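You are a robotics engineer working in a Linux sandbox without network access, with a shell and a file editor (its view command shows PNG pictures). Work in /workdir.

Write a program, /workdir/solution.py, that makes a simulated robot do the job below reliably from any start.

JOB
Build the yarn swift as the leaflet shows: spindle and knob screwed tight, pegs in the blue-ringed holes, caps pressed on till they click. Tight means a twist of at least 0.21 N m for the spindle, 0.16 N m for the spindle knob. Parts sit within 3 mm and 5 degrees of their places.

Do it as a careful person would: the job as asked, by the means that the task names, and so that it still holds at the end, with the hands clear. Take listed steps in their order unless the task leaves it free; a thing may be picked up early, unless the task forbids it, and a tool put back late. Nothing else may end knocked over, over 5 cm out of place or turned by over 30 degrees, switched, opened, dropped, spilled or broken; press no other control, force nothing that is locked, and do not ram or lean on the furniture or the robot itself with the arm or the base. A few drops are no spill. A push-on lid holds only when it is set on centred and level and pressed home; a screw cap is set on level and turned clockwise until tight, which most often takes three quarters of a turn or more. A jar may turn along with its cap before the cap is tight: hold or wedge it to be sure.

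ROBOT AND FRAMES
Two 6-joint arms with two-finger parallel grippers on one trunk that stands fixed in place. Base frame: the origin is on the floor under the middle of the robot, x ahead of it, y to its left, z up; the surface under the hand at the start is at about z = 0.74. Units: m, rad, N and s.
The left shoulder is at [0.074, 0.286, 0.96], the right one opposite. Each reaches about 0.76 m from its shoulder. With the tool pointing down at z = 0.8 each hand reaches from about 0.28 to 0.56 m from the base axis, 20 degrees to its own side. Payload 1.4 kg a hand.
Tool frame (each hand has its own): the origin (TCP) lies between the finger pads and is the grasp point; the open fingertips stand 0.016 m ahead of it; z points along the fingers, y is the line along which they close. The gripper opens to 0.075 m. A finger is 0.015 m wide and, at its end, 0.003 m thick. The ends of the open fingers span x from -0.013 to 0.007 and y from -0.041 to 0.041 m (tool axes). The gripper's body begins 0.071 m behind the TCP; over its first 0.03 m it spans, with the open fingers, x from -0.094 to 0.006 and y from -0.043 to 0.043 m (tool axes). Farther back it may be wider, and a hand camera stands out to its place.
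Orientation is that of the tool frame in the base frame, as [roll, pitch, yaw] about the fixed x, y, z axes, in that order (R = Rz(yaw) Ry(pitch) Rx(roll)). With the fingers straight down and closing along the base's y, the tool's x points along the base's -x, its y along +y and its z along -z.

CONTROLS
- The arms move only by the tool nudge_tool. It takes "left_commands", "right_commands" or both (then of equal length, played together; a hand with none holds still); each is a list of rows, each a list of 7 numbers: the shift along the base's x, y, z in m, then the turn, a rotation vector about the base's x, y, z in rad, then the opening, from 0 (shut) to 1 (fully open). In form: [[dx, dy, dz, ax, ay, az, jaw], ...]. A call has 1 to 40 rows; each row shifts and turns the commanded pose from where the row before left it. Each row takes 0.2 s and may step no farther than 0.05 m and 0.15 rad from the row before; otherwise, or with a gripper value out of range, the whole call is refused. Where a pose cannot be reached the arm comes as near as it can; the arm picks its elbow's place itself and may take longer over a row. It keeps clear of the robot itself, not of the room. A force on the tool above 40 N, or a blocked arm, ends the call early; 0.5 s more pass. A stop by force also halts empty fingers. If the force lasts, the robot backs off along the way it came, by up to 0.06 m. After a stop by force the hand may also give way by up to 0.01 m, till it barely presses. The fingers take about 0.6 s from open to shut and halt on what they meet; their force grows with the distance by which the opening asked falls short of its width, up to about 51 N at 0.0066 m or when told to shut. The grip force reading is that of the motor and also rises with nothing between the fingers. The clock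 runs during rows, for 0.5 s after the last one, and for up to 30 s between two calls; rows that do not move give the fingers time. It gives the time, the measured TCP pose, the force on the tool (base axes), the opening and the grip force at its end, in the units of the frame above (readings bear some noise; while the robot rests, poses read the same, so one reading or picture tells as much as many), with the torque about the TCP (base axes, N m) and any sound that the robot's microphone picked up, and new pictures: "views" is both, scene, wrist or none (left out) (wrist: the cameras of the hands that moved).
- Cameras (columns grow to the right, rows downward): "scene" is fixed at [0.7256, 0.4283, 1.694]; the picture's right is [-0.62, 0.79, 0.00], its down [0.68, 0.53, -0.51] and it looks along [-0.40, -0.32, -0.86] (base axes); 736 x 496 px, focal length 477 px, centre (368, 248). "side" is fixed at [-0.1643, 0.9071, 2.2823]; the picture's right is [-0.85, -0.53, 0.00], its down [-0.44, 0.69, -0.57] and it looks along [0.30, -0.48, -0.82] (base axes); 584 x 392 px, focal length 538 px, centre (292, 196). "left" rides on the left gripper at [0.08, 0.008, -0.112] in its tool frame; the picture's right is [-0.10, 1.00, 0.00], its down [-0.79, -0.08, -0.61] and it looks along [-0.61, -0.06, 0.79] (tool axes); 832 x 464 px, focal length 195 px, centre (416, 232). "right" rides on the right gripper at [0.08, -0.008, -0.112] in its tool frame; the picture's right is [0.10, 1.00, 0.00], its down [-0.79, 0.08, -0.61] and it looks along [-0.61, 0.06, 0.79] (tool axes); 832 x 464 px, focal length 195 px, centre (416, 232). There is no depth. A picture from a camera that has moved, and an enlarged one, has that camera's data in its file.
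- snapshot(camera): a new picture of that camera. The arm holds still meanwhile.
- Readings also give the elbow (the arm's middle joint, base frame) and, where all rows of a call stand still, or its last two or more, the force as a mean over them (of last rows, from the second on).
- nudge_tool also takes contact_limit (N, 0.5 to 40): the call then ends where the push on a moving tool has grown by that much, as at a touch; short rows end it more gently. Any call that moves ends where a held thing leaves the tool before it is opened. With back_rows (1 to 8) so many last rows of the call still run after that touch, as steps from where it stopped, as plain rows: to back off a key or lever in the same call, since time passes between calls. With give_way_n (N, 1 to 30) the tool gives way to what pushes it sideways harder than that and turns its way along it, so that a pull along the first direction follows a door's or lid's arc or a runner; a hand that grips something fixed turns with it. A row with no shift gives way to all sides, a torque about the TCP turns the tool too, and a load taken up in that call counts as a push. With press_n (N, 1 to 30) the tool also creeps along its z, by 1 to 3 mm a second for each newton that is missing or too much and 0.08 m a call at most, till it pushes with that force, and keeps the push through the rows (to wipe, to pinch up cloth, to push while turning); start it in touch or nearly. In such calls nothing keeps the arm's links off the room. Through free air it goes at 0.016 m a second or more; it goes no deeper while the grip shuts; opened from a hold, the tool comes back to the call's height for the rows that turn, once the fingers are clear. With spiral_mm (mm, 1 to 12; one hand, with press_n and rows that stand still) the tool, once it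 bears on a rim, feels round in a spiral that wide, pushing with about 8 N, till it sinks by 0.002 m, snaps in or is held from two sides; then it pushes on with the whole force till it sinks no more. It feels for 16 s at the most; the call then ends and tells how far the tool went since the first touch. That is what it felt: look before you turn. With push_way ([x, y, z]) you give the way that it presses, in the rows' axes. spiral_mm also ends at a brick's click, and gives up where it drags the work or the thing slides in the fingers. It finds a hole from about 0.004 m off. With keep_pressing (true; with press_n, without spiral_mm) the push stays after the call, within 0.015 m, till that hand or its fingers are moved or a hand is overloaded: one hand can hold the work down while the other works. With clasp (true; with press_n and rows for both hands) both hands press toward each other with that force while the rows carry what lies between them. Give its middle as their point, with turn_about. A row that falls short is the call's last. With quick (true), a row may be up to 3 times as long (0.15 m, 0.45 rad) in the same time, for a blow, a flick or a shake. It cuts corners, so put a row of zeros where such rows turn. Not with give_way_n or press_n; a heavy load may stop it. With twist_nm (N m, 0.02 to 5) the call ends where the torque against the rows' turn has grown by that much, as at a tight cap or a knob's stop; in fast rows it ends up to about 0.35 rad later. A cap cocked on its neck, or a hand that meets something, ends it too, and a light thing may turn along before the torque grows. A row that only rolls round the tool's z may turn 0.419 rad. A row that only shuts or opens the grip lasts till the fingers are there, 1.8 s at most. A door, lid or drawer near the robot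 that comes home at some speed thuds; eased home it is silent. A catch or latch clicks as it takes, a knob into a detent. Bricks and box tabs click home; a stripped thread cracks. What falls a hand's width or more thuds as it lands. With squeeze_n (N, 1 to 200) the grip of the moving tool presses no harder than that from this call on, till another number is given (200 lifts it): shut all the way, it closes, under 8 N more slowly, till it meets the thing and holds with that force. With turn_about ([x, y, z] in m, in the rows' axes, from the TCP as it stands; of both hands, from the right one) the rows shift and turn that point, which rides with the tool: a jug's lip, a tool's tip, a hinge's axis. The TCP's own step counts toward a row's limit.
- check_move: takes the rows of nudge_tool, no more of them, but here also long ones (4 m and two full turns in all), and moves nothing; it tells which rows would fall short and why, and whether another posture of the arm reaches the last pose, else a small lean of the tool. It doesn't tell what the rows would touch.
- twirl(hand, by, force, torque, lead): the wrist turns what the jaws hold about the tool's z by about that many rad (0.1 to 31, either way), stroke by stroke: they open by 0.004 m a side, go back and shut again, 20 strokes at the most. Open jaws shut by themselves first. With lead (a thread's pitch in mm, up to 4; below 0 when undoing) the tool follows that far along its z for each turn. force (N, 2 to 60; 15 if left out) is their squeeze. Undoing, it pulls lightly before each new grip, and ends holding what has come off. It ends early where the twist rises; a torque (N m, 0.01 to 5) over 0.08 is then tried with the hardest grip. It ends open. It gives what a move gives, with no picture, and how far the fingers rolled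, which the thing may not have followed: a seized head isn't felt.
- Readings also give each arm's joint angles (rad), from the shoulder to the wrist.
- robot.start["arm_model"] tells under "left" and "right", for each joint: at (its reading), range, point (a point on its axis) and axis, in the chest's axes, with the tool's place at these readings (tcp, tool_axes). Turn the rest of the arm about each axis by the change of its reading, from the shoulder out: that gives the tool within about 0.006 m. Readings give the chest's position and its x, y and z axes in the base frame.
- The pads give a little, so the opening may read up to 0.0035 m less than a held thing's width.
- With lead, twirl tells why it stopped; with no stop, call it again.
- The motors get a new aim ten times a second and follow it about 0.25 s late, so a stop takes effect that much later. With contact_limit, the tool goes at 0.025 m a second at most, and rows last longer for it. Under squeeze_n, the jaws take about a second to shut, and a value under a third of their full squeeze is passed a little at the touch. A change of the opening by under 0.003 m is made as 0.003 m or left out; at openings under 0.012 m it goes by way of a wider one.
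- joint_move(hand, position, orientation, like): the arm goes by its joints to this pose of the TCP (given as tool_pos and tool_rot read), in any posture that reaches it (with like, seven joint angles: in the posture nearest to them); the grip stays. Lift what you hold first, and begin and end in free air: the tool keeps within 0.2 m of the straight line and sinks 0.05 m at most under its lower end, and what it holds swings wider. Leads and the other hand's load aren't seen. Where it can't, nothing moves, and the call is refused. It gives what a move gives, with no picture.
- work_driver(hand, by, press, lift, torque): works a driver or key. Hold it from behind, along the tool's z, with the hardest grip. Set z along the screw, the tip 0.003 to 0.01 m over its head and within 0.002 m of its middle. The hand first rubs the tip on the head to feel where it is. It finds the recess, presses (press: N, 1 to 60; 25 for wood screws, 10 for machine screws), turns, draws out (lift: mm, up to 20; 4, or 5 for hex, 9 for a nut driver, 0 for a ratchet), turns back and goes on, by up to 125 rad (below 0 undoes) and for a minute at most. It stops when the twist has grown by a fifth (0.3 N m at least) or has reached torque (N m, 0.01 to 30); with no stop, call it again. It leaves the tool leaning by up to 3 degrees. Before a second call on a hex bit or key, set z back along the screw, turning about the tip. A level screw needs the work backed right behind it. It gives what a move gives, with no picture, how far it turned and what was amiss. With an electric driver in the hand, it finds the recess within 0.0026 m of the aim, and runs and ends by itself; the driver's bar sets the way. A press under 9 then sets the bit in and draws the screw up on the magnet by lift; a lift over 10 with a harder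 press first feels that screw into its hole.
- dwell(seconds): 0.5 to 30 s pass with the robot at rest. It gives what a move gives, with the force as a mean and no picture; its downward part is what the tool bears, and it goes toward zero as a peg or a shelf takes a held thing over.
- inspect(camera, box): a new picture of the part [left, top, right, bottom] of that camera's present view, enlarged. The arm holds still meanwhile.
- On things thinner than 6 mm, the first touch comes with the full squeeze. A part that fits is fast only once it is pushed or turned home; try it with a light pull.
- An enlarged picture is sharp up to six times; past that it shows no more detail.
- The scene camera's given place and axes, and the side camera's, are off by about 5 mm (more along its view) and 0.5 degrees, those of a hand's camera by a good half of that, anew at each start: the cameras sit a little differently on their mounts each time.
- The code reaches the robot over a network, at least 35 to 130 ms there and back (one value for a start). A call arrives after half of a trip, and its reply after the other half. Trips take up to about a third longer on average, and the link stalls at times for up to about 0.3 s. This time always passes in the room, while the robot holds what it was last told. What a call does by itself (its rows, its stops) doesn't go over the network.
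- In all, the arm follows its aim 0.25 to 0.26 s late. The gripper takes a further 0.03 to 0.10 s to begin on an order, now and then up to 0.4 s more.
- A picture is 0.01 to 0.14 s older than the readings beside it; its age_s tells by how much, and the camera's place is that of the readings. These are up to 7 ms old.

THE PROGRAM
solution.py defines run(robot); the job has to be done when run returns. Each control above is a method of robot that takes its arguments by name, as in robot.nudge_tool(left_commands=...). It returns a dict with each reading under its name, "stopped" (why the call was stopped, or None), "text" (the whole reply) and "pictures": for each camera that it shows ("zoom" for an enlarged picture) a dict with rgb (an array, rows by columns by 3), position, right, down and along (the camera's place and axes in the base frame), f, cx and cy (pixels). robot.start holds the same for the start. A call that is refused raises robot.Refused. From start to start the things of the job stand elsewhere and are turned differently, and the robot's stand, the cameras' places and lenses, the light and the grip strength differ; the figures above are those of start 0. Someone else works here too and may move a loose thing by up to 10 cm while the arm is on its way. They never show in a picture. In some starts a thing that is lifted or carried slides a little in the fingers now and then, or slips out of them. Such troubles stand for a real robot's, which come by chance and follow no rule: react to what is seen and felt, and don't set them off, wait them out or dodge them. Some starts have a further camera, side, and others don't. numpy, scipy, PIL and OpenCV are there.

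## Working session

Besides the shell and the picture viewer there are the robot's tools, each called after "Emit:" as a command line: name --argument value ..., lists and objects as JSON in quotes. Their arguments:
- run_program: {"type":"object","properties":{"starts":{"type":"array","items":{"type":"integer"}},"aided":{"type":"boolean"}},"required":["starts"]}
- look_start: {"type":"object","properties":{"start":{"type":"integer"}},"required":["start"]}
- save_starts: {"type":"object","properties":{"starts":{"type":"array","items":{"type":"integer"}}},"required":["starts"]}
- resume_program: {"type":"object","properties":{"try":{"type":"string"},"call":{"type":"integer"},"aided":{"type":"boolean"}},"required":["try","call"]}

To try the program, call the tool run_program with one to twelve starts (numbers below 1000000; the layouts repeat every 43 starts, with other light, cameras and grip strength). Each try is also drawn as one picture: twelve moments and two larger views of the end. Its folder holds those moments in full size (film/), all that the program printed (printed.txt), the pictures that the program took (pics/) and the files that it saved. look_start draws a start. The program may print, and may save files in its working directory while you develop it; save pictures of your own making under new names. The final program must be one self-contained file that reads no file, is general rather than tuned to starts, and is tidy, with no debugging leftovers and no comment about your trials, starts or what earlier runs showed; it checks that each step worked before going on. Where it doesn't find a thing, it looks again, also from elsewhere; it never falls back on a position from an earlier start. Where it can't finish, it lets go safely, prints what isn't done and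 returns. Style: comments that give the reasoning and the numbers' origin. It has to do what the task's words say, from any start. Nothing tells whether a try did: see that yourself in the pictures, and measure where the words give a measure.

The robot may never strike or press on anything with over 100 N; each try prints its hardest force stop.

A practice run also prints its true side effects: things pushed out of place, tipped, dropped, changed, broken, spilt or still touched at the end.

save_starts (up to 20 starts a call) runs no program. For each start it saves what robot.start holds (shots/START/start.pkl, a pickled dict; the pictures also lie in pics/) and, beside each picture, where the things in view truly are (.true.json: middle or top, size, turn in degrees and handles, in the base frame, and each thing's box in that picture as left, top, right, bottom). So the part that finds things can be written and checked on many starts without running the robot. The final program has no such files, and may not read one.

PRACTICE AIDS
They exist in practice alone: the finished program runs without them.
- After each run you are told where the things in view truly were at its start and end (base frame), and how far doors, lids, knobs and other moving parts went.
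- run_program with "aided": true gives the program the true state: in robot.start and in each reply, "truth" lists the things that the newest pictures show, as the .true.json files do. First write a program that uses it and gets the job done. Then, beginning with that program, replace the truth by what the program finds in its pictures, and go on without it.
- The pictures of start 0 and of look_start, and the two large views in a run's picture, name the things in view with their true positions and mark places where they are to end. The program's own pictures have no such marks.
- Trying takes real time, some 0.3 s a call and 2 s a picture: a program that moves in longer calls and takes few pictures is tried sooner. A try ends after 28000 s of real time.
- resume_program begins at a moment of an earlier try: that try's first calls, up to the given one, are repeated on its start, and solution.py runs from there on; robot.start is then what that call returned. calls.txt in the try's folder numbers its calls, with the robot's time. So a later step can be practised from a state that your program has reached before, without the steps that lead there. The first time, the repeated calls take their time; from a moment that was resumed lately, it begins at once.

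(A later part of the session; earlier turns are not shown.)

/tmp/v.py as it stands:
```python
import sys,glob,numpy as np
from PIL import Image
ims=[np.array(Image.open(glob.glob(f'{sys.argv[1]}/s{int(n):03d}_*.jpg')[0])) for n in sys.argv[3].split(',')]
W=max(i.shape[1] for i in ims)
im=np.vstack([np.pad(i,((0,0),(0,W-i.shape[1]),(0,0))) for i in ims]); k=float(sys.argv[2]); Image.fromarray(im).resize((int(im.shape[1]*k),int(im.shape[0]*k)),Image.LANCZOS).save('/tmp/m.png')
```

```bash
cd /workdir/runs; for s in 2 3 7 12 13 17 19; do echo "--- $s"; grep "^== step" 032_start$s/printed.txt | awk '{printf "%s:%s ", $2,$6}' | sed 's/step//g'; echo; done; sed -n '/== step11_0/,/== step15_3/p' 032_start2/printed.txt | cut -c1-330
```

```text
--- 2
0_0:49 2_0:137 3_0:603 4_0:639 5_0:683 6_0:727 7_0:1071 8_0:1111 9_0:1147 10_0:1181 11_0:1224 11_1:1263 11_2:1298 11_3:1334 12_0:1405 13_0:1477 14_0:1542 15_0:1647 15_1:1670 15_2:1691 15_3:1711 15_4:1731 15_5:1751 15_6:1771 15_7:1789 15_8:1809 15_9:1828 15_10:1847 15_11:1866 15_12:1886 15_13:1905 15_14:1924 15_15:1950 
--- 3
0_0:50 2_0:138 2_1:158 2_2:159 3_0:532 4_0:569 5_0:614 6_0:654 7_0:998 8_0:1053 9_0:1090 10_0:1130 11_0:1165 11_1:1202 11_2:1228 11_3:1233 11_4:1275 11_5:1337 11_6:1356 11_7:1397 11_8:1411 11_9:1434 11_10:1445 11_11:1492 11_12:1530 
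--- 7
0_0:51 2_0:140 3_0:551 4_0:590 5_0:639 6_0:679 7_0:1046 8_0:1103 9_0:1142 10_0:1180 11_0:1215 11_1:1265 11_2:1328 11_3:1388 11_4:1450 11_5:1493 11_6:1519 11_7:1522 11_8:1572 
--- 12
0_0:50 2_0:134 3_0:530 4_0:570 5_0:614 6_0:656 7_0:1015 8_0:1047 9_0:1084 10_0:1122 11_0:1157 11_1:1203 11_2:1239 11_3:1270 11_4:1291 11_5:1297 11_6:1365 11_7:1424 11_8:1445 11_9:1454 11_10:1457 11_11:1478 
--- 13
0_0:50 2_0:137 3_0:505 3_1:510 3_2:512 3_3:517 3_4:519 3_5:526 3_6:528 3_7:532 3_8:534 3_9:541 3_10:543 3_11:550 3_12:552 4_0:591 5_0:638 6_0:673 6_1:697 6_2:710 6_3:745 6_4:757 7_0:1144 8_0:1175 9_0:1218 10_0:1257 10_1:1355 10_2:1360 10_3:1360 10_4:1383 10_5:1439 10_6:1439 10_7:1439 10_8:1515 10_9:1515 10_10:1515 10_11:1588 10_12:1588 10_13:1588 10_14:1662 10_15:1662 
--- 17
0_0:48 2_0:146 3_0:502 4_0:550 5_0:592 6_0:628 7_0:979 8_0:1012 9_0:1052 10_0:1090 11_0:1126 11_1:1180 11_2:1279 11_3:1293 11_4:1501 
--- 19
0_0:49 2_0:169 3_0:517 4_0:556 5_0:619 6_0:665 7_0:1015 8_0:1052 9_0:1088 10_0:1130 11_0:1165 11_1:1204 12_0:1269 11_2:1468 11_3:1651 11_4:1830 11_5:2006 
== step11_0 call 780 t 1224 cpu 253
plan cap 5.5 stops 0 [('r', 14, 45, 1.6), ('r', 14, 45, 0.9)]
examine cap 0.94 (-2.2 -1.2 -0.7 | -0.1 -0.1 -0.1) tilt 0
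[125] examine cap 0.91 (-0.5 0.2 0.0 | -0.0 0.0 0.1) tilt 0
[126] at grip (-1.5 -1.4 -0.9 | -0.2 0.2 -0.2) width 28.8
[127] cap 0.96/101 in hand (0.1 -0.3 1.9 | 0.5 0.0 0.0) plan cap 0.9 stops 0 [('r', 0, 46, 0.9)]
== hover793 call 793 t 1243 cpu 255
cap 0.96/57 <s 0.71 (-1.7 -1.5 0.9)> [128] in hand (0.3 0.0 -1.6 | 1.3 0.1 0.1) miss (-3.7 -1.6 5.8 | -1.3 1.7 -0.0)
cap 0.94/33 <s 0.71 (-1.0 -1.5 0.3)> [129] in hand (-0.2 -0.1 0.3 | 0.3 -0.0 -0.2) miss (-0.8 -0.6 -2.4 | -0.5 0.3 -0.0)
9:(-0.7 0.6 8.3) 6:(0.5 -0.6 4.1) 3:(0.4 -0.6 3.9) 2:(-1.6 -2.0 -6.4) cap 0.98/66 <s 0.77 (-0.1 -0.5 0.2)> [130] in hand (-0.2 -0.0 1.3 | -1.1 -0.1 -0.2) LEFT [-0.75 -0.46  0.2 ]
press 8 (0.9 0.1 -1.0 | 0.0 -0.4 0.1)    ! nudge_tool 811 stopped in row 6 (right hand): the arm was blocked; the commanded pose is now the measured one stopped in row 6 (right hand): the arm was blocked; the commanded pose is now the measured one
Starting the step anew: the right arm met something: stopped in row 6 (right hand): the arm was blocked; the commanded pose is now the measured one
== step11_1 call 811 t 1263 cpu 262
AMISS (-6.8 -5.7 -9.8 | -1.5 2.1 0.0)
AMISS (-4.5 -4.0 -2.3 | -0.0 1.0 -0.2)
[131] cap 0.82/170 in hand (0.2 -0.0 0.7 | -0.3 -0.0 0.0) set down (-2.8 1.7 -0.9 | 0.3 0.5 0.1)
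plan cap 6.5 stops 0 [('r', 14, 45, 2.3), ('r', 14, 45, 1.1)]
examine cap 0.96 (1.3 -1.5 -0.5 | 0.0 -0.0 0.3) tilt 0
[132] examine cap 0.82 (0.5 -0.5 -0.2 | -0.0 -0.0 0.2) tilt 0
[133] at grip (1.1 2.4 0.0 | 0.1 0.0 0.2) width 28.6
[134] cap 0.82/119 in hand (0.1 1.1 0.4 | 0.3 0.0 0.1) plan cap 1.1 stops 0 [('r', 0, 46, 1.1)]
== hover833 call 833 t 1298 cpu 267
[135] cap 0.72/120 pale arm 0.00/0 dark arm 0.15/85 peg 0.24/140 cap 0.72/120 <s 0.66 (-2.7 -0.6 0.6)> [136] in hand (0.2 0.2 -1.3 | 0.6 0.1 0.0) miss (-36.3 82.6 9.7 | -0.1 -0.4 -0.0)
== step11_2 call 836 t 1298 cpu 273
[137] cap 0.68/112 [138] cap 0.75/108 in hand (-0.1 -0.6 3.5 | -0.3 -0.0 -0.1) plan cap 1.0 stops 0 [('r', 0, 46, 1.0)]
== hover840 call 840 t 1309 cpu 275
[139] cap 0.67/180 [140] cap 0.70/178 <s 0.73 (-3.9 -1.1 1.4)> [141] in hand (0.3 0.6 -4.3 | 0.4 0.1 0.2) miss (-2.5 -2.9 10.3 | 0.3 1.0 -0.0)
[142] cap 0.70/186 cap 0.73/183 <s 0.74 (-2.2 -0.3 0.6)> [143] in hand (0.2 -0.0 0.1 | -0.5 -0.0 0.1) miss (0.0 -0.1 -2.3 | -0.2 -0.3 0.0)
9:(-1.6 0.1 6.8) 6:(-1.4 -0.6 -0.2) 3:(-0.1 -0.1 0.7) 2:(-2.9 -2.1 -3.9) [144] cap 0.68/186 [145] cap 0.67/181 <s 0.71 (-3.5 -1.1 0.9)> [146] in hand (0.0 0.4 -0.1 | -1.7 -0.1 -0.2) LEFT [-0.62 -0.11  0.35]
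press 8 (1.7 0.4 -0.0 | 0.1 -0.3 -0.3) press 12 (-0.1 -0.9 -1.6 | -0.2 -0.0 -0.1)    ! nudge_tool 860 stopped in row 5 (right hand): the arm was blocked; the commanded pose is now the measured one stopped in row 5 (right hand): the arm was blocked; the commanded pose is now the measured one
Starting the step anew: the right arm met something: stopped in row 5 (right hand): the arm was blocked; the commanded pose is now the measured one
== step11_3 call 860 t 1334 cpu 285
AMISS (-8.0 -5.3 -11.7 | -1.6 2.8 0.3)
[147] cap 0.87/186 in hand (0.1 -0.2 1.1 | 0.2 0.0 0.0) set down (-3.3 1.6 -0.5 | 0.5 0.5 0.1)
plan cap 6.4 stops 0 [('r', 14, 45, 2.3), ('r', 14, 46, 1.0)]
examine cap 0.96 (3.1 -2.5 -0.9 | 0.0 0.0 0.1) tilt 0
[148] examine cap 0.94 (1.9 -0.4 -0.1 | -0.0 0.0 0.0) tilt 0
[149] at grip (-1.4 0.7 -0.6 | 0.0 0.0 0.2) width 28.7
[150] cap 0.84/113 in hand (0.4 -0.4 -0.9 | 0.3 0.0 0.1) plan cap 1.1 stops 0 [('r', 0, 46, 1.1)]
== hover882 call 882 t 1370 cpu 290
[151] cap 0.67/12 pale arm 0.14/130 dark arm 0.27/152 peg 0.45/149 peg 0.29/28 cap 1.00/4 <s 0.79 (-2.4 -6.9 1.3)> [152] in hand (0.4 0.4 -3.5 | 1.7 0.2 0.3) miss (-5.9 17.1 8.2 | -1.5 0.1 -0.0)
cap 0.74/34 <s 0.83 (-0.9 -2.2 0.3)> [153] in hand (0.5 -0.3 -0.1 | 0.5 0.0 0.0) miss (-0.9 -1.9 -0.4 | -0.2 0.3 0.0)
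cap 0.77/31 <s 0.83 (-0.8 -2.0 0.4)> [154] in hand (0.4 0.1 0.1 | -0.1 -0.0 -0.0) miss (0.6 -1.1 0.1 | 0.1 -0.1 -0.0)
9:(-0.1 -1.3 8.5) 6:(-0.0 -1.2 6.8) 3:(-0.3 -1.2 2.0) 2:(-2.2 -3.7 -2.9) cap 0.88/90 <s 0.81 (-0.6 -1.8 0.4)> [155] in hand (0.4 -0.1 0.4 | -0.2 -0.0 0.0) LEFT [-0.43 -0.21  0.24]
press 8 (5.5 0.5 3.6 | 0.1 -1.4 -0.4) press 12 (5.8 0.5 0.9 | -0.1 -1.4 -0.1)    ! nudge_tool 906 None heard: snap
press 15 (2.4 -1.5 0.1 | -0.5 -0.6 -0.3)  <s 0.86 [156] SEATED? cap (-0.0 0.1 0.3 | -0.3 0.2 0.0)
== step12_0 call 912 t 1405 cpu 305
plan cap 6.2 stops 0 [('r', 16, 30, 2.4), ('r', 16, 30, 0.8)]
examine cap 0.95 (0.5 1.1 0.2 | -0.0 0.1 -0.2) tilt 0
[157] examine cap 0.95 (0.1 0.2 0.1 | 0.0 0.0 -0.1) tilt 0
[158] at grip (-0.8 0.3 0.0 | 0.2 0.2 0.1) width 28.6
[159] cap 0.89/135 in hand (0.1 -0.1 -0.6 | 0.1 0.0 0.1) plan cap 0.8 stops 0 [('r', 0, 30, 0.8)]
== hover925 call 925 t 1425 cpu 309
cap 0.90/166 <s 0.87 (-0.6 -0.9 0.5)> [160] in hand (0.2 -0.0 -0.4 | 0.8 0.1 0.2) miss (-0.8 -2.1 11.4 | -1.1 0.7 -0.0)
cap 0.93/168 <s 0.84 (-0.6 -0.9 0.5)> [161] in hand (0.2 -0.0 0.4 | -1.5 -0.2 -0.4) miss (-0.4 -1.3 -4.2 | 0.8 -1.3 0.0)
cap 0.96/166 <s 0.86 (-0.7 -0.9 0.6)> [162] in hand (0.2 0.0 -0.1 | 1.2 0.0 -0.2) miss (0.3 3.2 2.0 | -0.7 0.7 0.0)
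cap 0.95/165 <s 0.83 (-0.9 -1.1 0.7)> [163] in hand (0.2 -0.0 -0.1 | -0.4 -0.1 -0.2) miss (-0.3 0.3 -3.6 | -0.3 0.4 0.0)
cap 0.94/168 <s 0.85 (-0.6 -0.9 0.6)> [164] in hand (0.2 0.1 -0.1 | 0.1 -0.1 -0.2) miss (0.7 -1.0 -1.4 | -0.2 0.1 0.0)
9:(0.5 -1.5 8.5) 6:(0.4 -0.6 3.8) 3:(0.4 0.7 3.3) 2:(-1.2 -0.8 -0.8) cap 0.92/168 <s 0.86 (-0.5 -0.9 0.6)> [165] in hand (0.1 -0.0 0.3 | -0.3 -0.1 -0.3) LEFT [ 0.75 -1.43  5.8 ]
[166] cap 0.95/166 dark arm 0.67/126 peg 0.16/46 cap 0.95/166 <s 0.84 (-0.7 -1.1 0.7)> [167] in hand (0.2 0.1 -0.6 | 0.8 -0.0 -0.2) miss (1.9 0.0 0.6 | -0.7 0.3 0.0)
9:(-0.6 -0.9 8.3) 6:(-0.9 -0.6 5.1) 3:(-1.2 -1.8 2.0) 2:(-1.8 -1.7 -2.7) cap 0.90/167 <s 0.87 (-0.6 -0.9 0.6)> [168] in hand (0.1 -0.0 0.0 | 0.2 0.0 -0.0) LEFT [0.37 0.16 0.21]
press 8 (0.7 1.3 -1.2 | 0.1 0.0 0.1) press 12 (0.1 -0.7 -2.2 | -0.1 -0.1 -0.0) press 15 (-0.7 -1.1 -4.2 | -0.4 0.2 -0.0) press 18 (-2.1 -3.0 -4.3 | -0.7 0.4 0.1)    ! nudge_tool 971 None heard: snap
press 21 (-0.9 -2.8 -7.3 | -0.9 0.3 -0.1) [169] pale arm 0.60/133 dark arm 0.11/133 peg 0.14/45  <s 0.79 [170] SEATED? cap (-0.1 0.2 0.2 | -0.1 0.1 0.0)
== step13_0 call 977 t 1477 cpu 328
plan cap 6.6 stops 0 [('r', 16, 30, 3.1), ('r', 16, 30, 0.5)]
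examine cap 0.96 (2.8 0.3 0.8 | -0.0 0.0 -0.1) tilt 0
[171] examine cap 0.88 (0.4 -0.4 -0.4 | -0.0 0.0 0.4) tilt 0
[172] at grip (0.4 -0.4 2.0 | -0.2 -0.3 0.2) width 28.8
[173] cap 0.76/192 in hand (0.1 0.9 0.1 | -0.2 -0.0 0.0) plan cap 0.5 stops 0 [('r', 0, 31, 0.5)]
== hover990 call 990 t 1497 cpu 331
cap 0.89/190 <s 0.89 (-2.1 -1.0 1.1)> [174] in hand (0.3 0.2 -1.6 | 0.8 0.1 0.1) miss (0.4 -1.9 13.5 | 0.1 0.6 -0.0)
cap 0.88/196 <s 0.86 (-1.2 -0.4 0.4)> [175] in hand (0.2 -0.1 -0.2 | 0.6 -0.0 -0.1) miss (0.8 0.7 0.1 | -0.9 0.9 -0.0)
9:(-2.2 -0.4 7.2) 6:(-0.2 -0.5 6.7) 3:(0.7 0.4 5.0) 2:(-0.7 -0.3 -0.3) cap 0.90/198 <s 0.66 (-1.0 -0.5 0.2)> [176] in hand (0.3 -0.0 0.3 | -1.2 -0.1 -0.1) LEFT [-0.4   0.51  6.62]
cap 0.90/196 <s 0.90 (-1.3 -0.7 0.5)> [177] in hand (0.2 0.1 -0.5 | 1.4 0.1 -0.0) miss (1.2 -2.4 2.3 | -0.1 0.1 -0.0)
cap 0.89/196 <s 0.85 (-0.8 -0.5 0.3)> [178] in hand (0.2 -0.0 0.2 | -0.2 -0.0 -0.1) miss (1.5 -2.0 3.1 | 0.2 -0.5 0.0)
cap 0.89/198 <s 0.87 (-1.3 -0.5 0.5)> [179] in hand (0.2 -0.0 0.0 | -0.4 -0.1 -0.1) miss (-0.9 1.4 -0.8 | -0.1 -0.3 -0.0)
9:(-0.6 -0.7 7.4) 6:(-1.5 -1.0 3.7) 3:(0.1 -0.5 2.5) 2:(-2.3 -1.6 -0.1) cap 0.89/196 <s 0.91 (-0.9 -0.5 0.3)> [180] in hand (0.3 -0.0 -0.1 | 0.8 0.0 -0.1) LEFT [ 0.86  0.63 -0.29]
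press 8 (-1.3 -2.1 -0.1 | -0.6 0.3 -0.1) press 12 (-0.8 -2.8 -1.8 | -0.8 0.1 -0.3) press 15 (-0.8 -3.8 -2.7 | -1.1 0.4 -0.5)    ! nudge_tool 1031 None heard: snap
press 18 (-3.3 -4.2 -3.9 | -1.1 0.7 -0.3)  <s 0.89 [181] SEATED? cap (0.2 0.2 0.1 | -0.3 0.5 0.0)
== step14_0 call 1037 t 1542 cpu 349
plan cap 5.2 stops 0 [('r', 17, 15, 1.8), ('r', 17, 15, 0.3)]
examine cap 0.94 (0.3 0.6 -0.1 | -0.0 0.0 0.0) tilt 0
[182] examine cap 0.96 (0.1 -0.1 0.1 | 0.0 -0.0 0.0) tilt 0
[183] at grip (-0.5 -0.6 -0.5 | 0.2 0.1 -0.2) width 28.8
[184] cap 0.94/167 in hand (0.2 -0.0 -1.0 | 0.1 0.0 -0.0) plan cap 0.3 stops 0 [('r', 0, 15, 0.3)]
== hover1049 call 1049 t 1560 cpu 352
cap 0.83/168 <s 0.78 (-0.1 -0.0 0.2)> [185] in hand (-0.1 -0.3 0.1 | 0.5 0.1 0.2) miss (-0.7 0.0 10.6 | 0.0 0.9 0.0)
cap 0.77/167 <s 0.73 (-0.3 -0.5 0.5)> [186] in hand (-0.0 -0.1 0.5 | -0.6 -0.0 -0.0) miss (2.2 1.6 -0.3 | -1.2 0.7 -0.0)
cap 0.79/167 <s 0.73 (-0.2 -0.5 0.2)> [187] in hand (-0.2 0.0 -0.3 | 0.6 0.0 -0.0) miss (-0.4 0.2 1.5 | -0.4 0.4 0.0)
9:(-1.4 -1.1 8.9) 6:(0.7 -0.4 5.5) 3:(0.7 0.7 4.0) 2:(0.1 0.1 0.9) cap 0.72/165 <s 0.76 (-0.4 -0.7 0.8)> [188] in hand (-0.2 0.1 -0.2 | 0.2 -0.0 -0.0) LEFT [-0.22  0.21  5.84]
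cap 0.84/168 <s 0.74 (-0.2 -0.5 0.3)> [189] in hand (-0.1 -0.0 -0.1 | -0.2 -0.0 -0.0) miss (-1.8 0.4 2.9 | -0.3 0.4 0.0)
9:(-0.2 -0.1 8.1) 6:(-0.1 -0.1 5.3) 3:(0.0 0.1 2.4) 2:(-0.0 0.0 0.9) cap 0.74/166 <s 0.75 (-0.5 -0.5 0.8)> [190] in hand (-0.1 0.1 0.0 | -0.3 0.0 0.0) LEFT [-0.02 -0.55  5.75]
cap 0.95/168 <s 0.75 (0.1 -0.2 -0.1)> [191] in hand (-0.2 -0.1 -0.3 | 0.6 0.1 0.1) miss (-0.2 -0.8 3.7 | 0.1 -0.3 -0.0)
cap 0.93/166 <s 0.76 (0.2 0.0 -0.1)> [192] in hand (-0.1 0.1 0.4 | -0.3 0.0 0.1) miss (-0.2 0.1 -0.6 | 0.0 -0.0 -0.0)
9:(-1.3 -0.8 6.5) 6:(-0.4 -0.1 5.9) 3:(-0.6 -0.4 3.2) 2:(-1.2 -0.7 0.6) cap 0.70/176 <s 0.76 (-0.2 -0.3 0.6)> [193] in hand (-0.2 -0.0 -0.0 | -0.2 -0.0 -0.0) LEFT [-0.72 -0.05  5.94]
cap 0.95/172 <s 0.72 (-0.0 -0.2 0.0)> [194] in hand (-0.0 -0.0 -0.0 | -0.5 0.1 0.1) miss (-0.1 0.7 2.7 | 0.6 -0.5 0.0)
9:(-0.7 -1.0 7.6) 6:(-0.1 -0.0 5.8) 3:(0.2 -0.0 3.7) 2:(-0.2 -0.4 0.6) cap 0.72/164 <s 0.75 (-0.6 -0.7 1.0)> [195] in hand (-0.0 0.1 -0.0 | 0.1 0.1 0.0) LEFT [-0.45 -0.82  6.06]
cap 0.90/171 <s 0.73 (-0.2 -0.3 0.2)> [196] in hand (-0.0 -0.2 0.1 | -0.1 0.1 0.1) miss (0.9 -0.7 3.2 | -0.1 0.1 -0.0)
cap 0.87/171 <s 0.75 (-0.1 -0.3 0.1)> [197] in hand (-0.1 0.0 0.0 | -0.0 0.1 0.1) miss (0.7 -1.1 1.5 | 0.2 -0.2 -0.0)
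9:(-1.2 -0.0 7.2) 6:(-1.1 -0.9 5.6) 3:(-0.8 -0.8 2.4) 2:(-1.7 -1.1 1.3) cap 0.74/164 <s 0.76 (-0.6 -0.8 1.0)> [198] in hand (0.0 0.1 -0.2 | 0.3 -0.0 -0.0) LEFT [-0.77  1.9   5.89]
cap 0.83/163 <s 0.75 (-0.2 -0.3 0.4)> [199] in hand (-0.1 -0.1 0.4 | 0.3 -0.0 -0.1) miss (-3.2 -0.4 0.0 | -0.7 0.2 -0.0)
cap 0.81/182 <s 0.78 (-0.0 -0.2 0.1)> [200] in hand (-0.1 0.0 -0.5 | -0.4 -0.0 -0.1) miss (-2.0 0.2 0.2 | 1.6 -0.9 0.0)
9:(-0.2 -0.1 9.0) 6:(-0.8 -0.6 5.6) 3:(-0.3 -1.1 2.9) 2:(-2.2 -1.4 0.0) cap 0.79/163 <s 0.68 (-0.3 -0.5 0.9)> [201] in hand (-0.0 0.2 0.2 | -0.6 -0.1 -0.2) LEFT [ 3.19  0.66 -0.66]
press 8 (0.3 -0.3 0.7 | -0.2 0.0 -0.4) press 12 (-0.8 -1.3 -0.0 | -0.3 0.2 0.0)    ! nudge_tool 1144 None heard: snap
press 15 (-0.8 -1.8 -1.6 | -0.5 0.1 -0.1)  <s 0.80 [202] SEATED? cap (0.4 -0.0 -0.1 | 0.0 0.1 0.0)
== step15_0 call 1150 t 1647 cpu 392
dark arm 0.64/228 peg 0.60/35 peg 0.56/33 <s 0.91 [203] CROSS 7.5
== step15_1 call 1163 t 1670 cpu 395
[204] pale arm 0.23/217 dark arm 0.14/229 peg 0.03/35 peg 0.06/34 peg 0.10/21 peg 0.30/43 [205] dark arm 0.64/229 peg 0.64/38 peg 0.48/35 <s 0.91 [206] CROSS 5.2
== step15_2 call 1175 t 1691 cpu 404
[207] pale arm 0.37/215 dark arm 0.40/231 peg 0.40/34 peg 0.53/35 peg 0.21/22 peg 0.33/58 [208] dark arm 0.58/232 peg 0.62/37 peg 0.47/36 <s 0.91 [209] CROSS 4.8
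== step15_3 call 1187 t 1711 cpu 413
```

```bash
cd /workdir; grep -l "was blocked" runs/*/printed.txt | head -30; sed -n '800,815p' runs/032_start2/calls.txt; grep -h -B1 "was blocked" runs/032*/printed.txt | grep -v "^Starting\|^--" | cut -c1-200 | grep -v LEFT | head -30
```

```text
runs/026_start1/printed.txt
runs/032_start12/printed.txt
runs/032_start17/printed.txt
runs/032_start19/printed.txt
runs/032_start2/printed.txt
runs/032_start3/printed.txt
runs/032_start7/printed.txt
800 1247.5 s inspect
801 1248.0 s inspect
802 1250.3 s nudge_tool
803 1251.4 s nudge_tool
804 1252.8 s nudge_tool
805 1253.8 s nudge_tool
806 1255.4 s nudge_tool
807 1255.5 s snapshot
808 1255.6 s inspect
809 1256.2 s inspect
810 1260.5 s nudge_tool
811 1262.8 s nudge_tool
812 1264.2 s nudge_tool
813 1272.9 s nudge_tool
814 1273.0 s snapshot
815 1273.1 s inspect
press 8 (-0.1 0.8 -2.2 | 0.1 -0.0 -0.1) press 12 (-2.1 -1.2 -3.4 | -0.4 0.5 0.2)    ! nudge_tool 763 stopped in row 4 (right hand): the arm was blocked; the commanded pose is now the measured one stop
press 8 (1.0 1.7 -2.3 | 0.2 -0.2 0.3) press 12 (-1.7 -0.6 -3.5 | -0.2 0.5 0.2) press 15 (-2.5 -0.8 -4.6 | -0.2 0.8 -0.1)    ! nudge_tool 812 stopped in row 4 (right hand): the arm was blocked; the com
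press 8 (2.1 0.7 1.7 | 0.2 -0.5 -0.1) press 12 (1.5 0.7 -1.3 | 0.3 -0.3 0.0) press 15 (-1.8 -1.8 -1.5 | -0.2 0.2 -0.1)    ! nudge_tool 883 stopped in row 6 (right hand): the arm was blocked; the comma
press 8 (-1.4 0.6 -1.3 | 0.1 0.1 0.1)    ! nudge_tool 925 stopped in row 7 (right hand): the arm was blocked; the commanded pose is now the measured one stopped in row 7 (right hand): the arm was bloc
press 8 (1.7 1.2 -0.2 | 0.1 -0.3 0.1) press 12 (-2.0 -2.0 -2.1 | -0.4 0.5 -0.0)    ! nudge_tool 765 stopped in row 6 (right hand): the arm was blocked; the commanded pose is now the measured one stopp
press 8 (2.8 0.3 0.9 | 0.2 -0.8 -0.3) press 12 (1.4 0.0 -0.8 | 0.0 -0.4 -0.1)    ! nudge_tool 852 stopped in row 4 (right hand): the arm was blocked; the commanded pose is now the measured one heard: 
AMISS (63.8 -0.8 71.2 | -1.3 -16.0 3.0)
[166] cap 0.14/22 [167] cap 0.14/22 in hand (-0.4 -0.4 0.3 | 3.9 0.3 0.5)    ! nudge_tool 857 stopped in row 6 (right hand): the arm was blocked; the commanded pose is now the measured one stopped in 
press 8 (2.0 0.2 0.1 | 0.2 -0.6 0.0) press 12 (-0.5 -1.0 -2.4 | -0.1 0.4 -0.2)    ! nudge_tool 776 stopped in row 4 (right hand): the arm was blocked; the commanded pose is now the measured one stoppe
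press 8 (0.9 0.1 -1.0 | 0.0 -0.4 0.1)    ! nudge_tool 811 stopped in row 6 (right hand): the arm was blocked; the commanded pose is now the measured one stopped in row 6 (right hand): the arm was bloc
press 8 (1.7 0.4 -0.0 | 0.1 -0.3 -0.3) press 12 (-0.1 -0.9 -1.6 | -0.2 -0.0 -0.1)    ! nudge_tool 860 stopped in row 5 (right hand): the arm was blocked; the commanded pose is now the measured one sto
press 8 (0.4 1.4 -2.2 | 0.2 -0.2 0.2) press 12 (-1.5 -0.9 -3.3 | -0.4 0.4 0.2)    ! nudge_tool 798 stopped in row 4 (right hand): the arm was blocked; the commanded pose is now the measured one stoppe
press 8 (2.1 3.0 2.5 | 1.1 -0.6 -0.0) press 12 (1.4 2.9 0.3 | 0.6 -0.2 0.1)    ! nudge_tool 851 stopped in row 3 (right hand): the arm was blocked; the commanded pose is now the measured one stopped i
press 8 (5.4 4.1 4.2 | 1.1 -1.4 -0.3) press 12 (3.8 4.8 1.6 | 1.3 -1.1 0.2)    ! nudge_tool 896 stopped in row 4 (right hand): the arm was blocked; the commanded pose is now the measured one stopped i
press 8 (3.2 3.4 3.1 | 0.9 -1.0 -0.1) press 12 (1.9 2.9 0.1 | 0.5 -0.4 0.1)    ! nudge_tool 940 stopped in row 4 (right hand): the arm was blocked; the commanded pose is now the measured one heard: sn
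press 8 (0.0 1.6 -1.2 | 0.1 -0.0 0.3) press 12 (-2.5 -1.4 -3.2 | -0.3 0.5 0.0)    ! nudge_tool 787 stopped in row 6 (right hand): the arm was blocked; the commanded pose is now the measured one stoppe
press 8 (1.2 3.2 1.2 | 0.6 -0.1 0.3) press 12 (-1.1 1.5 -0.5 | 0.3 0.4 0.5)    ! nudge_tool 831 stopped in row 6 (right hand): the arm was blocked; the commanded pose is now the measured one stopped i
press 8 (1.6 0.9 -1.9 | 0.1 -0.1 -0.2) press 12 (-0.9 -1.0 -4.1 | -0.2 0.1 0.0)    ! nudge_tool 980 stopped in row 6 (right hand): the arm was blocked; the commanded pose is now the measured one stopp
```

```bash
cd /workdir/runs; sed -n '/== step2_0/,/== step3_0/p' 032_start17/printed.txt | cut -c1-200; sed -n '/== step3_0/,/== step4_0/p;/== step6_0/,/== hover/p' 032_start13/printed.txt | cut -c1-250
```

```text
== step2_0 call 97 t 146 cpu 72
plan spindle 7.1 stops 0 [('r', 12, 38, 1.5), ('r', 12, 60, 2.6)]
examine spindle 0.65 (-0.2 0.8 -1.7 | 4.4 -0.9 -1.2) tilt 94
[17] examine spindle 0.71 (0.4 -0.2 0.1 | 0.1 -0.1 0.2) tilt 94
[18] at grip (1.0 -0.5 0.2 | -0.0 0.2 -0.0) width 31.1
[19] spindle 0.61/183 [20] spindle 0.60/178 in hand (0.5 0.5 2.2 | 0.2 0.2 -0.8) plan spindle 3.8 stops 0 [('r', 0, 60, 3.8)]
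AMISS (-3.0 -3.2 -5.3 | -0.7 1.0 -0.4)
== hover111 call 111 t 172 cpu 76
[21] spindle 0.46/13 [22] spindle 0.54/13 <l 0.79 (-0.4 0.4 -0.1)> [23] in hand (-0.5 -0.1 1.8 | 0.4 -0.0 0.3) miss (-0.8 -2.4 3.0 | -1.1 2.1 0.0)
[24] spindle 0.54/13 [25] spindle 0.54/13 <l 0.83 (-0.3 -0.5 -0.1)> [26] in hand (-0.0 -0.1 0.0 | 0.2 0.0 0.1) miss (-0.4 -0.5 -0.9 | -0.6 0.4 0.0)
15:(-0.3 0.2 15.0) 12:(0.0 1.1 14.8) 9:(2.0 2.2 14.2) [27] spindle 0.62/13 [28] spindle 0.54/13 <s 0.89 (0.1 0.7 0.5)> [29] in hand (-0.3 -0.1 -4.2 | 0.5 0.0 0.2) LEFT [-0.49  0.62  5.87]
[30] spindle 0.54/13 [31] spindle 0.50/12 <s 0.90 (-0.6 -1.5 -0.6)> [32] in hand (-0.2 -0.0 -0.0 | 0.0 -0.0 0.5) miss (-0.4 -1.5 3.3 | -0.7 0.7 0.0)
[33] spindle 0.50/12 [34] spindle 0.46/13 <l 0.73 (-0.1 0.2 -0.1)> [35] in hand (-0.3 0.0 3.0 | -0.1 -0.0 0.2) miss (1.5 1.3 -0.1 | -0.1 -0.5 -0.0)
15:(-0.5 -0.8 14.6) 12:(0.6 1.3 14.2) 9:(0.4 1.5 9.6) 8:(-0.0 0.4 7.7) [36] spindle 0.46/13 [37] spindle 0.46/13 <l 0.80 (-0.6 -0.4 -0.1)> [38] in hand (-0.1 0.2 -0.0 | -1.3 -0.1 0.2) LEFT [-0.1  -2.2
spindle 0.62/256 <l 0.72 [39] stroke 0 h 7.2 hand (0.3 -0.0 1.6) yaw 178 twist 0.05
stroke 1 h 6.7 hand (1.4 -0.2 0.3) yaw 178 twist 0.09
stroke 2 h 6.2 hand (1.1 0.7 -1.2) yaw 178 twist 0.09
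[40] spindle 0.52/301 [41] spindle 0.52/301 <l 0.76 [42] stroke 3 h 5.6 hand (1.0 0.2 -0.2) yaw 178 twist 0.05
stroke 4 h 5.1 hand (0.8 0.2 -1.0) yaw 178 twist 0.07
stroke 5 h 4.6 hand (1.2 -1.2 -1.1) yaw 178 twist 0.01
[43] spindle 0.47/302 [44] spindle 0.48/302 <l 0.76 [45] stroke 6 h 4.1 hand (0.5 -2.3 -1.8) yaw 178 twist 0.06
stroke 7 h 3.5 hand (0.5 -0.4 -2.8) yaw 178 twist 0.09
stroke 8 h 3.0 hand (0.3 0.9 -2.2) yaw 178 twist 0.08
[46] spindle 0.51/301 [47] spindle 0.52/301 <l 0.75 [48] stroke 9 h 2.3 hand (2.2 -0.9 -1.3) yaw 178 twist 0.04
stroke 10 h 1.8 hand (0.3 -0.2 -1.4) yaw 178 twist 0.05
stroke 11 h 1.2 hand (0.4 0.6 -1.8) yaw 178 twist 0.08
[49] spindle 0.50/300 [50] spindle 0.50/300 <l 0.76 [51] stroke 12 h 0.9 hand (-0.1 0.2 -1.4) yaw 178 twist 0.07
stroke 13 h 0.4 hand (-0.4 0.1 -2.3) yaw 178 11 6 9 12 6 5 10 11 7 twist 0.07
stroke 14 h -0.1 hand (0.8 0.5 -1.8) yaw 178 3 9 12 12 10 12 11 19 18 22 26 24 25 33 44 twist 0.44
spindle 0.57/302 <l 0.73 [52] TIGHT h -0.4 to go 0.2
== step3_0 call 277 t 502 cpu 115
== step3_0 call 276 t 505 cpu 112
plan bush 4.5 stops 0 [('r', 18, 3, 0.9), ('r', 18, 0, 0.5)]
examine bush 0.87 (0.4 0.3 -1.3 | 0.6 -2.2 -0.1) tilt 0
[41] examine bush 0.00 (0.0 0.0 -0.1 | 0.1 -0.4 -0.0) tilt 0
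[42] LOST bush
== step3_1 call 282 t 510 cpu 114
seek bush
bush 0.65
== step3_2 call 286 t 512 cpu 118
plan bush 4.3 stops 0 [('r', 17, 9, 1.0), ('r', 17, 15, 0.3)]
examine bush 0.04 (6.9 4.4 0.7 | 0.7 17.5 -116.3) tilt 20
[43] LOST bush
== step3_3 call 289 t 517 cpu 119
seek bush
bush 0.93
== step3_4 call 293 t 519 cpu 121
plan bush 4.6 stops 0 [('r', 18, 2, 1.1), ('r', 18, 0, 0.5)]
examine bush 0.84 (0.2 -0.2 -1.2 | 0.0 -1.6 -0.2) tilt 0
[44] examine bush 0.00 (0.0 -0.0 -0.0 | -0.1 -0.1 -0.0) tilt 0
[45] LOST bush
== step3_5 call 299 t 526 cpu 123
seek bush
bush 0.76
== step3_6 call 303 t 528 cpu 126
plan bush 4.2 stops 0 [('r', 17, 7, 0.9), ('r', 17, 15, 0.3)]
examine bush 0.00 (-0.4 0.5 1.1 | 4.7 4.4 0.0) tilt 20
[46] LOST bush
== step3_7 call 306 t 532 cpu 127
seek bush
bush 0.97
== step3_8 call 310 t 534 cpu 130
plan bush 4.6 stops 0 [('r', 18, 2, 1.1), ('r', 18, 0, 0.5)]
examine bush 0.87 (0.3 0.0 -1.4 | -0.9 -1.4 0.0) tilt 1
[47] examine bush 0.00 (0.1 0.0 -0.1 | 0.3 -0.5 -0.0) tilt 0
[48] LOST bush
== step3_9 call 316 t 541 cpu 132
seek bush
bush 0.97
== step3_10 call 320 t 543 cpu 134
plan bush 4.6 stops 0 [('r', 18, 2, 1.0), ('r', 18, 0, 0.5)]
examine bush 0.57 (-0.1 0.2 -0.5 | 1.6 -0.5 0.0) tilt 0
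[49] examine bush 0.00 (0.0 0.0 -0.0 | 0.0 -0.0 -0.0) tilt 0
[50] LOST bush
== step3_11 call 326 t 550 cpu 136
seek bush
bush 0.88
== step3_12 call 330 t 552 cpu 138
plan bush 4.5 stops 0 [('r', 18, 3, 1.0), ('r', 18, 0, 0.5)]
examine bush 0.72 (-2.6 2.2 5.1 | -6.2 18.2 30.3) tilt 20
[51] examine bush 0.93 (1.9 -2.1 -5.0 | 12.6 -15.6 0.4) tilt 1
[52] at grip (-0.0 -0.1 0.5 | -0.1 0.0 0.2) width 42.5
[53] bush 0.64/160 [54] bush 0.64/160 in hand (0.3 0.6 0.2 | 0.9 0.3 0.3) plan bush 0.5 stops 0 [('r', 0, 1, 0.5)]
== hover343 call 343 t 571 cpu 142
bush 0.87/267 <l 0.78 (-0.0 0.3 -0.7)> [55] in hand (0.4 -0.0 1.0 | -0.6 0.4 0.3) miss (0.2 0.6 8.5 | 0.5 0.9 0.0)
bush 0.90/270 <l 0.82 (-0.0 0.5 -1.0)> [56] in hand (0.6 0.0 0.3 | -0.2 0.3 0.2) miss (0.1 0.4 -0.6 | -0.0 0.1 0.0)
46:(-0.4 0.1 47.6) 43:(-0.6 0.2 40.6) 40:(0.0 0.8 37.9) 32:(-0.5 -0.2 24.8) 24:(-0.5 0.5 22.8) 16:(-0.6 -0.5 9.6) 8:(0.0 0.4 7.0) 0:(-0.3 -0.1 -0.3) bush 0.88/210 <l 0.81 (-0.3 0.2 -0.6)> [57] in hand (0.5 -0.0 -0.5 | 0.3 0.2 0.2) LEFT [-0.51  0.28  
 <l 0.77 [58] SEATED? bush (-0.5 -0.3 0.1 | -0.2 -0.0 -0.0)
== step4_0 call 367 t 591 cpu 149
== step6_0 call 444 t 673 cpu 172
plan knob 4.3 stops 0 [('r', 19, 15, 0.6), ('r', 19, 15, 0.7)]
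examine knob 0.88 (-0.9 -0.2 0.2 | -0.1 0.3 2.0) tilt 0
[73] examine knob 0.92 (-0.3 -0.0 -0.3 | -0.1 0.1 1.6) tilt 0
[74] at grip (0.5 0.2 -0.5 | -0.4 -0.1 -0.1) width 34.0
[75] knob 0.99/146 in hand (0.5 -0.1 -0.1 | 2.5 0.3 -0.2) plan knob 0.7 stops 0 [('r', 0, 13, 0.7)]
== hover458 call 458 t 697 cpu 175
```

```bash
cd /workdir/runs; sed -n '/== hover458/,/stroke 0/p;/== step10_0/,/== step10_1/p' 032_start13/printed.txt | cut -c1-290; python /tmp/v.py /workdir/runs/032_start13 0.75 41,42,43,46; cp /tmp/m.png /tmp/m1.png; ls 032_start0/pics | head -40 | tr '\n' ' '
```

```text
== hover458 call 458 t 697 cpu 175
[76] knob 0.64/146 knob 0.80/141 <l 0.81 (-0.2 0.9 -0.6)> [77] in hand (-0.4 8.5 8.9 | -28.1 -1.4 -5.5) miss (7.7 -6.6 3.3 | -18.5 -21.2 -0.0)
== step6_1 call 461 t 697 cpu 180
[78] knob 0.81/199 in hand (0.6 0.4 -0.9 | -0.9 0.2 4.5) plan knob 1.0 stops 0 [('r', 0, 41, 1.0)]
== hover465 call 465 t 706 cpu 181
knob 0.82/197 <l 0.80 (-0.5 0.7 1.2)> [79] in hand (0.5 -1.5 -3.4 | 3.5 0.2 -4.3) miss (-0.2 1.3 14.6 | 1.9 1.5 0.0)
[80] knob 0.63/131 knob 0.88/155 <l 0.79 (-0.0 0.0 0.4)> [81] in hand (1.8 -9.6 -2.3 | 43.7 0.7 8.7) miss (-2.9 5.7 2.0 | 35.6 26.4 0.3)
== step6_2 call 472 t 710 cpu 188
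[82] knob 0.75/157 in hand (1.0 -0.0 -0.0 | 0.2 -0.6 0.8) plan knob 0.3 stops 0 [('r', 0, 6, 0.3)]
== hover476 call 476 t 722 cpu 189
[83] knob 0.67/147 knob 0.74/154 <l 0.81 (-1.3 -1.3 1.7)> [84] in hand (1.0 -0.1 -0.5 | 3.1 5.4 -5.2) miss (0.1 -2.4 14.1 | -2.2 2.7 -0.0)
knob 0.78/152 <l 0.80 (0.2 -0.0 -0.3)> [85] in hand (0.9 0.2 0.7 | -0.1 -1.6 1.5) miss (1.4 -0.1 -0.8 | -0.2 0.3 -0.0)
13:(-1.4 -1.0 11.1) 10:(-0.6 -0.0 10.1) 7:(-0.9 -0.5 5.5) 6:(-0.7 -0.5 5.4) knob 0.76/152 <l 0.80 (0.4 0.6 -1.7)> [86] in hand (1.1 -0.7 2.4 | 0.9 -0.5 0.6) LEFT [ 0.8   0.02 -2.92]
[87] pale foot 0.54/131 knob 0.03/223 [88] pale foot 0.54/131 knob 0.02/223 <l 0.73 [89] LOST knob
== step6_3 call 499 t 745 cpu 209
seek knob
knob 0.69
== step6_4 call 503 t 757 cpu 214
plan knob 3.9 stops 0 [('l', 17, 15, 0.5), ('l', 17, 15, 0.4)]
examine knob 0.72 (8.4 1.6 6.1 | 34.6 8.3 -116.3) tilt 30
[90] plan knob 4.0 stops 0 [('r', 19, 15, 0.3), ('r', 19, 15, 0.7)]
examine knob 0.79 (-0.2 5.4 0.3 | 0.8 -2.2 7.2) tilt 32
[91] examine knob 0.77 (0.8 3.2 0.1 | 7.9 4.4 -7.0) tilt 35
[92] at grip (0.2 0.2 0.3 | -0.1 -0.0 0.1) width 34.8
[93] knob 0.48/174 [94] knob 0.62/181 in hand (1.5 18.5 -2.7 | -72.7 -4.5 -2.6) plan knob 7.4 stops 20 [('r', 0, 14, 1.5), ('r', 21, 45, 1.1), ('r', 21, 45, 1.8)]
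[95] knob 0.52/153 [96] knob 0.62/149 in hand (1.8 -20.7 -1.1 | 82.8 7.0 16.5) set down (-2.3 0.8 -2.1 | 0.3 0.4 -0.3)
plan knob 4.3 stops 20 [('r', 17, 15, 0.8), ('r', 17, 15, 0.4)]
examine knob 0.93 (5.4 0.6 -0.7 | -0.0 0.1 -4.1) tilt 0
[97] examine knob 0.93 (-0.0 0.1 0.3 | 0.0 -0.0 -4.1) tilt 0
[98] at grip (-0.5 -0.1 0.7 | -0.0 -0.0 -0.0) width 34.4
[99] knob 0.97/156 in hand (0.6 -0.6 0.0 | -0.1 -3.7 2.9) plan knob 0.4 stops 20 [('r', 0, 15, 0.4)]
== hover538 call 538 t 817 cpu 225
[100] knob 0.65/141 [101] knob 0.64/141 <l 0.82 (-0.7 -1.1 0.7)> [102] in hand (0.7 0.0 -0.7 | 0.4 -1.2 1.2) miss (-1.6 -0.7 13.3 | -0.3 0.2 -0.0)
[103] knob 0.69/148 [104] knob 0.66/148 <l 0.82 (-0.5 -0.3 0.4)> [105] in hand (0.5 0.1 0.1 | -0.4 1.4 -0.9) miss (-1.0 -0.1 -1.8 | 0.0 -0.1 -0.0)
13:(-0.7 -1.1 11.7) 10:(0.1 -0.3 10.7) 7:(-0.1 -0.2 7.6) 6:(0.1 -0.3 7.5) [106] knob 0.68/148 [107] knob 0.64/150 <l 0.80 (-0.1 -0.3 0.1)> [108] in hand (0.5 0.0 0.2 | -0.1 0.5 -0.2) LEFT [-0.19  0.14  0.97]
 <l 0.75 [109] stroke 0 h 6.7 hand (0.8 -1.0 -0.7) yaw 89 twist 0.08
== step10_0 call 820 t 1257 cpu 296
plan peg 3.5 stops 0 [('r', 53, 15, 0.3), ('r', 53, 15, 0.3)]
examine peg 0.95 (-0.7 0.3 -0.1 | 0.2 -0.1 0.0) tilt 0
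[141] examine peg 0.73 (0.2 -0.1 0.1 | -0.0 0.1 0.0) tilt 0
[142] at grip (0.1 -0.2 -0.5 | -0.1 -0.0 0.1) width 14.4
[143] peg 0.91/85 in hand (0.9 0.6 -1.8 | -1.5 0.1 0.2) plan peg 0.3 stops 0 [('r', 0, 14, 0.3)]
== hover832 call 832 t 1272 cpu 299
peg 0.76/107 <s 0.88 (0.7 1.7 -2.5)> [144] in hand (0.8 -1.1 3.0 | 0.2 0.2 0.2) miss (1.6 -0.0 11.0 | -0.3 0.2 0.0)
peg 0.74/108 <s 0.89 (0.3 0.8 -1.4)> [145] in hand (1.0 -0.1 -0.5 | 1.4 0.2 0.1) miss (0.4 -1.6 0.1 | -1.5 0.8 0.0)
15:(-0.5 0.1 15.0) 12:(-0.2 -0.9 11.4) 9:(-1.1 -0.2 8.6) 1:(-1.0 -0.4 -0.9) 0:(-0.4 -0.8 -1.0) [146] peg 0.66/100 peg 0.78/120 <s 0.89 (-0.3 -0.5 -0.8)> [147] in hand (0.1 -13.1 20.1 | -9.1 -0.8 -0.5) LEFT [  7.12   1.58 -23.08]
peg 0.72/110 <s 0.91 (-1.3 -1.9 -1.0)> [148] in hand (1.3 -4.5 -3.2 | 5.6 0.4 0.3) miss (-0.3 0.9 -22.1 | 2.8 -1.9 -0.0)
[149] peg 0.51/126 peg 0.82/97 <s 0.90 (-0.5 -0.9 1.4)> [150] in hand (0.7 17.9 -15.8 | 1.4 0.2 0.1) miss (0.9 -1.7 23.2 | -1.1 0.7 0.0)
peg 0.76/112 <s 0.89 (0.3 0.9 -1.6)> [151] in hand (0.9 0.0 -0.2 | 0.9 0.2 0.1) miss (0.2 -2.0 -0.8 | -1.2 0.7 0.0)
peg 0.80/109 <s 0.89 (0.5 1.0 -1.6)> [152] in hand (0.8 -0.0 -0.1 | -0.0 0.1 -0.1) miss (-0.5 0.5 1.3 | 0.3 -0.0 -0.0)
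15:(-0.4 -1.2 15.3) 12:(-1.0 -0.1 12.4) 9:(0.1 -0.7 9.6) 1:(-0.5 -0.4 -2.2) 0:(-0.1 -0.2 -1.2) [153] peg 0.68/102 peg 0.76/120 <s 0.89 (-0.7 -0.9 0.0)> [154] in hand (0.4 -12.1 18.1 | -7.7 -0.5 -0.3) LEFT [  6.39   1.49 -21.47]
[155] peg 0.69/122 peg 0.83/121 <s 0.91 (-1.5 -2.1 -0.1)> [156] in hand (1.3 -12.3 15.2 | -2.0 0.2 0.3) miss (5.3 10.4 -38.2 | 8.6 -5.1 -0.0)
[157] peg 0.56/162 peg 0.77/158 <s 0.89 (-0.6 -1.1 1.4)> [158] in hand (1.0 20.4 -16.0 | -7.8 0.1 0.1) miss (3.2 3.1 25.7 | 6.6 -3.5 -0.0)
[159] peg 0.62/178 [160] peg 0.63/171 <s 0.89 (-1.4 -2.5 1.3)> [161] in hand (1.4 -2.2 -3.2 | 5.4 1.0 0.8) miss (-0.7 -0.9 2.2 | -4.3 2.6 0.0)
[162] peg 0.65/168 [163] peg 0.70/164 <s 0.89 (-1.3 -1.3 1.5)> [164] in hand (1.4 2.5 -2.0 | 0.4 0.9 0.8) miss (-0.5 1.6 2.7 | -0.5 0.3 0.0)
15:(0.2 -0.1 14.0) 12:(0.0 -0.5 11.7) 9:(0.3 0.1 8.3) 1:(-1.6 -1.3 -1.1) 0:(-1.2 -0.8 -2.1) [165] peg 0.64/163 [166] peg 0.65/154 <s 0.90 (0.0 0.1 -0.4)> [167] in hand (0.9 -2.7 0.4 | 3.5 0.5 0.4) LEFT [-3.4  -1.47 -0.54]
[168] dark arm 0.48/234 peg 0.22/190 [169] dark arm 0.48/226 peg 0.22/186 <s 0.72 [170] LOST peg
== step10_1 call 907 t 1355 cpu 350
000_left.json 000_left.png 000_right.json 000_right.png 000_scene.json 000_scene.png 000_side.json 000_side.png 004_scene.json 004_scene.png 006_left.json 006_left.png 009_left.json 009_left.png 012_left.json 012_left.png 015_left.json 015_left.png 019_right.json 019_right.png 021_right.json 021_right.png 024_right.json 024_right.png 027_right.json 027_right.png 031_left.json 031_left.png 034_left.json 034_left.png 037_left.json 037_left.png 041_right.json 041_right.png 044_right.json 044_right.png 047_right.json 047_right.png 051_left.json 051_left.png 
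```

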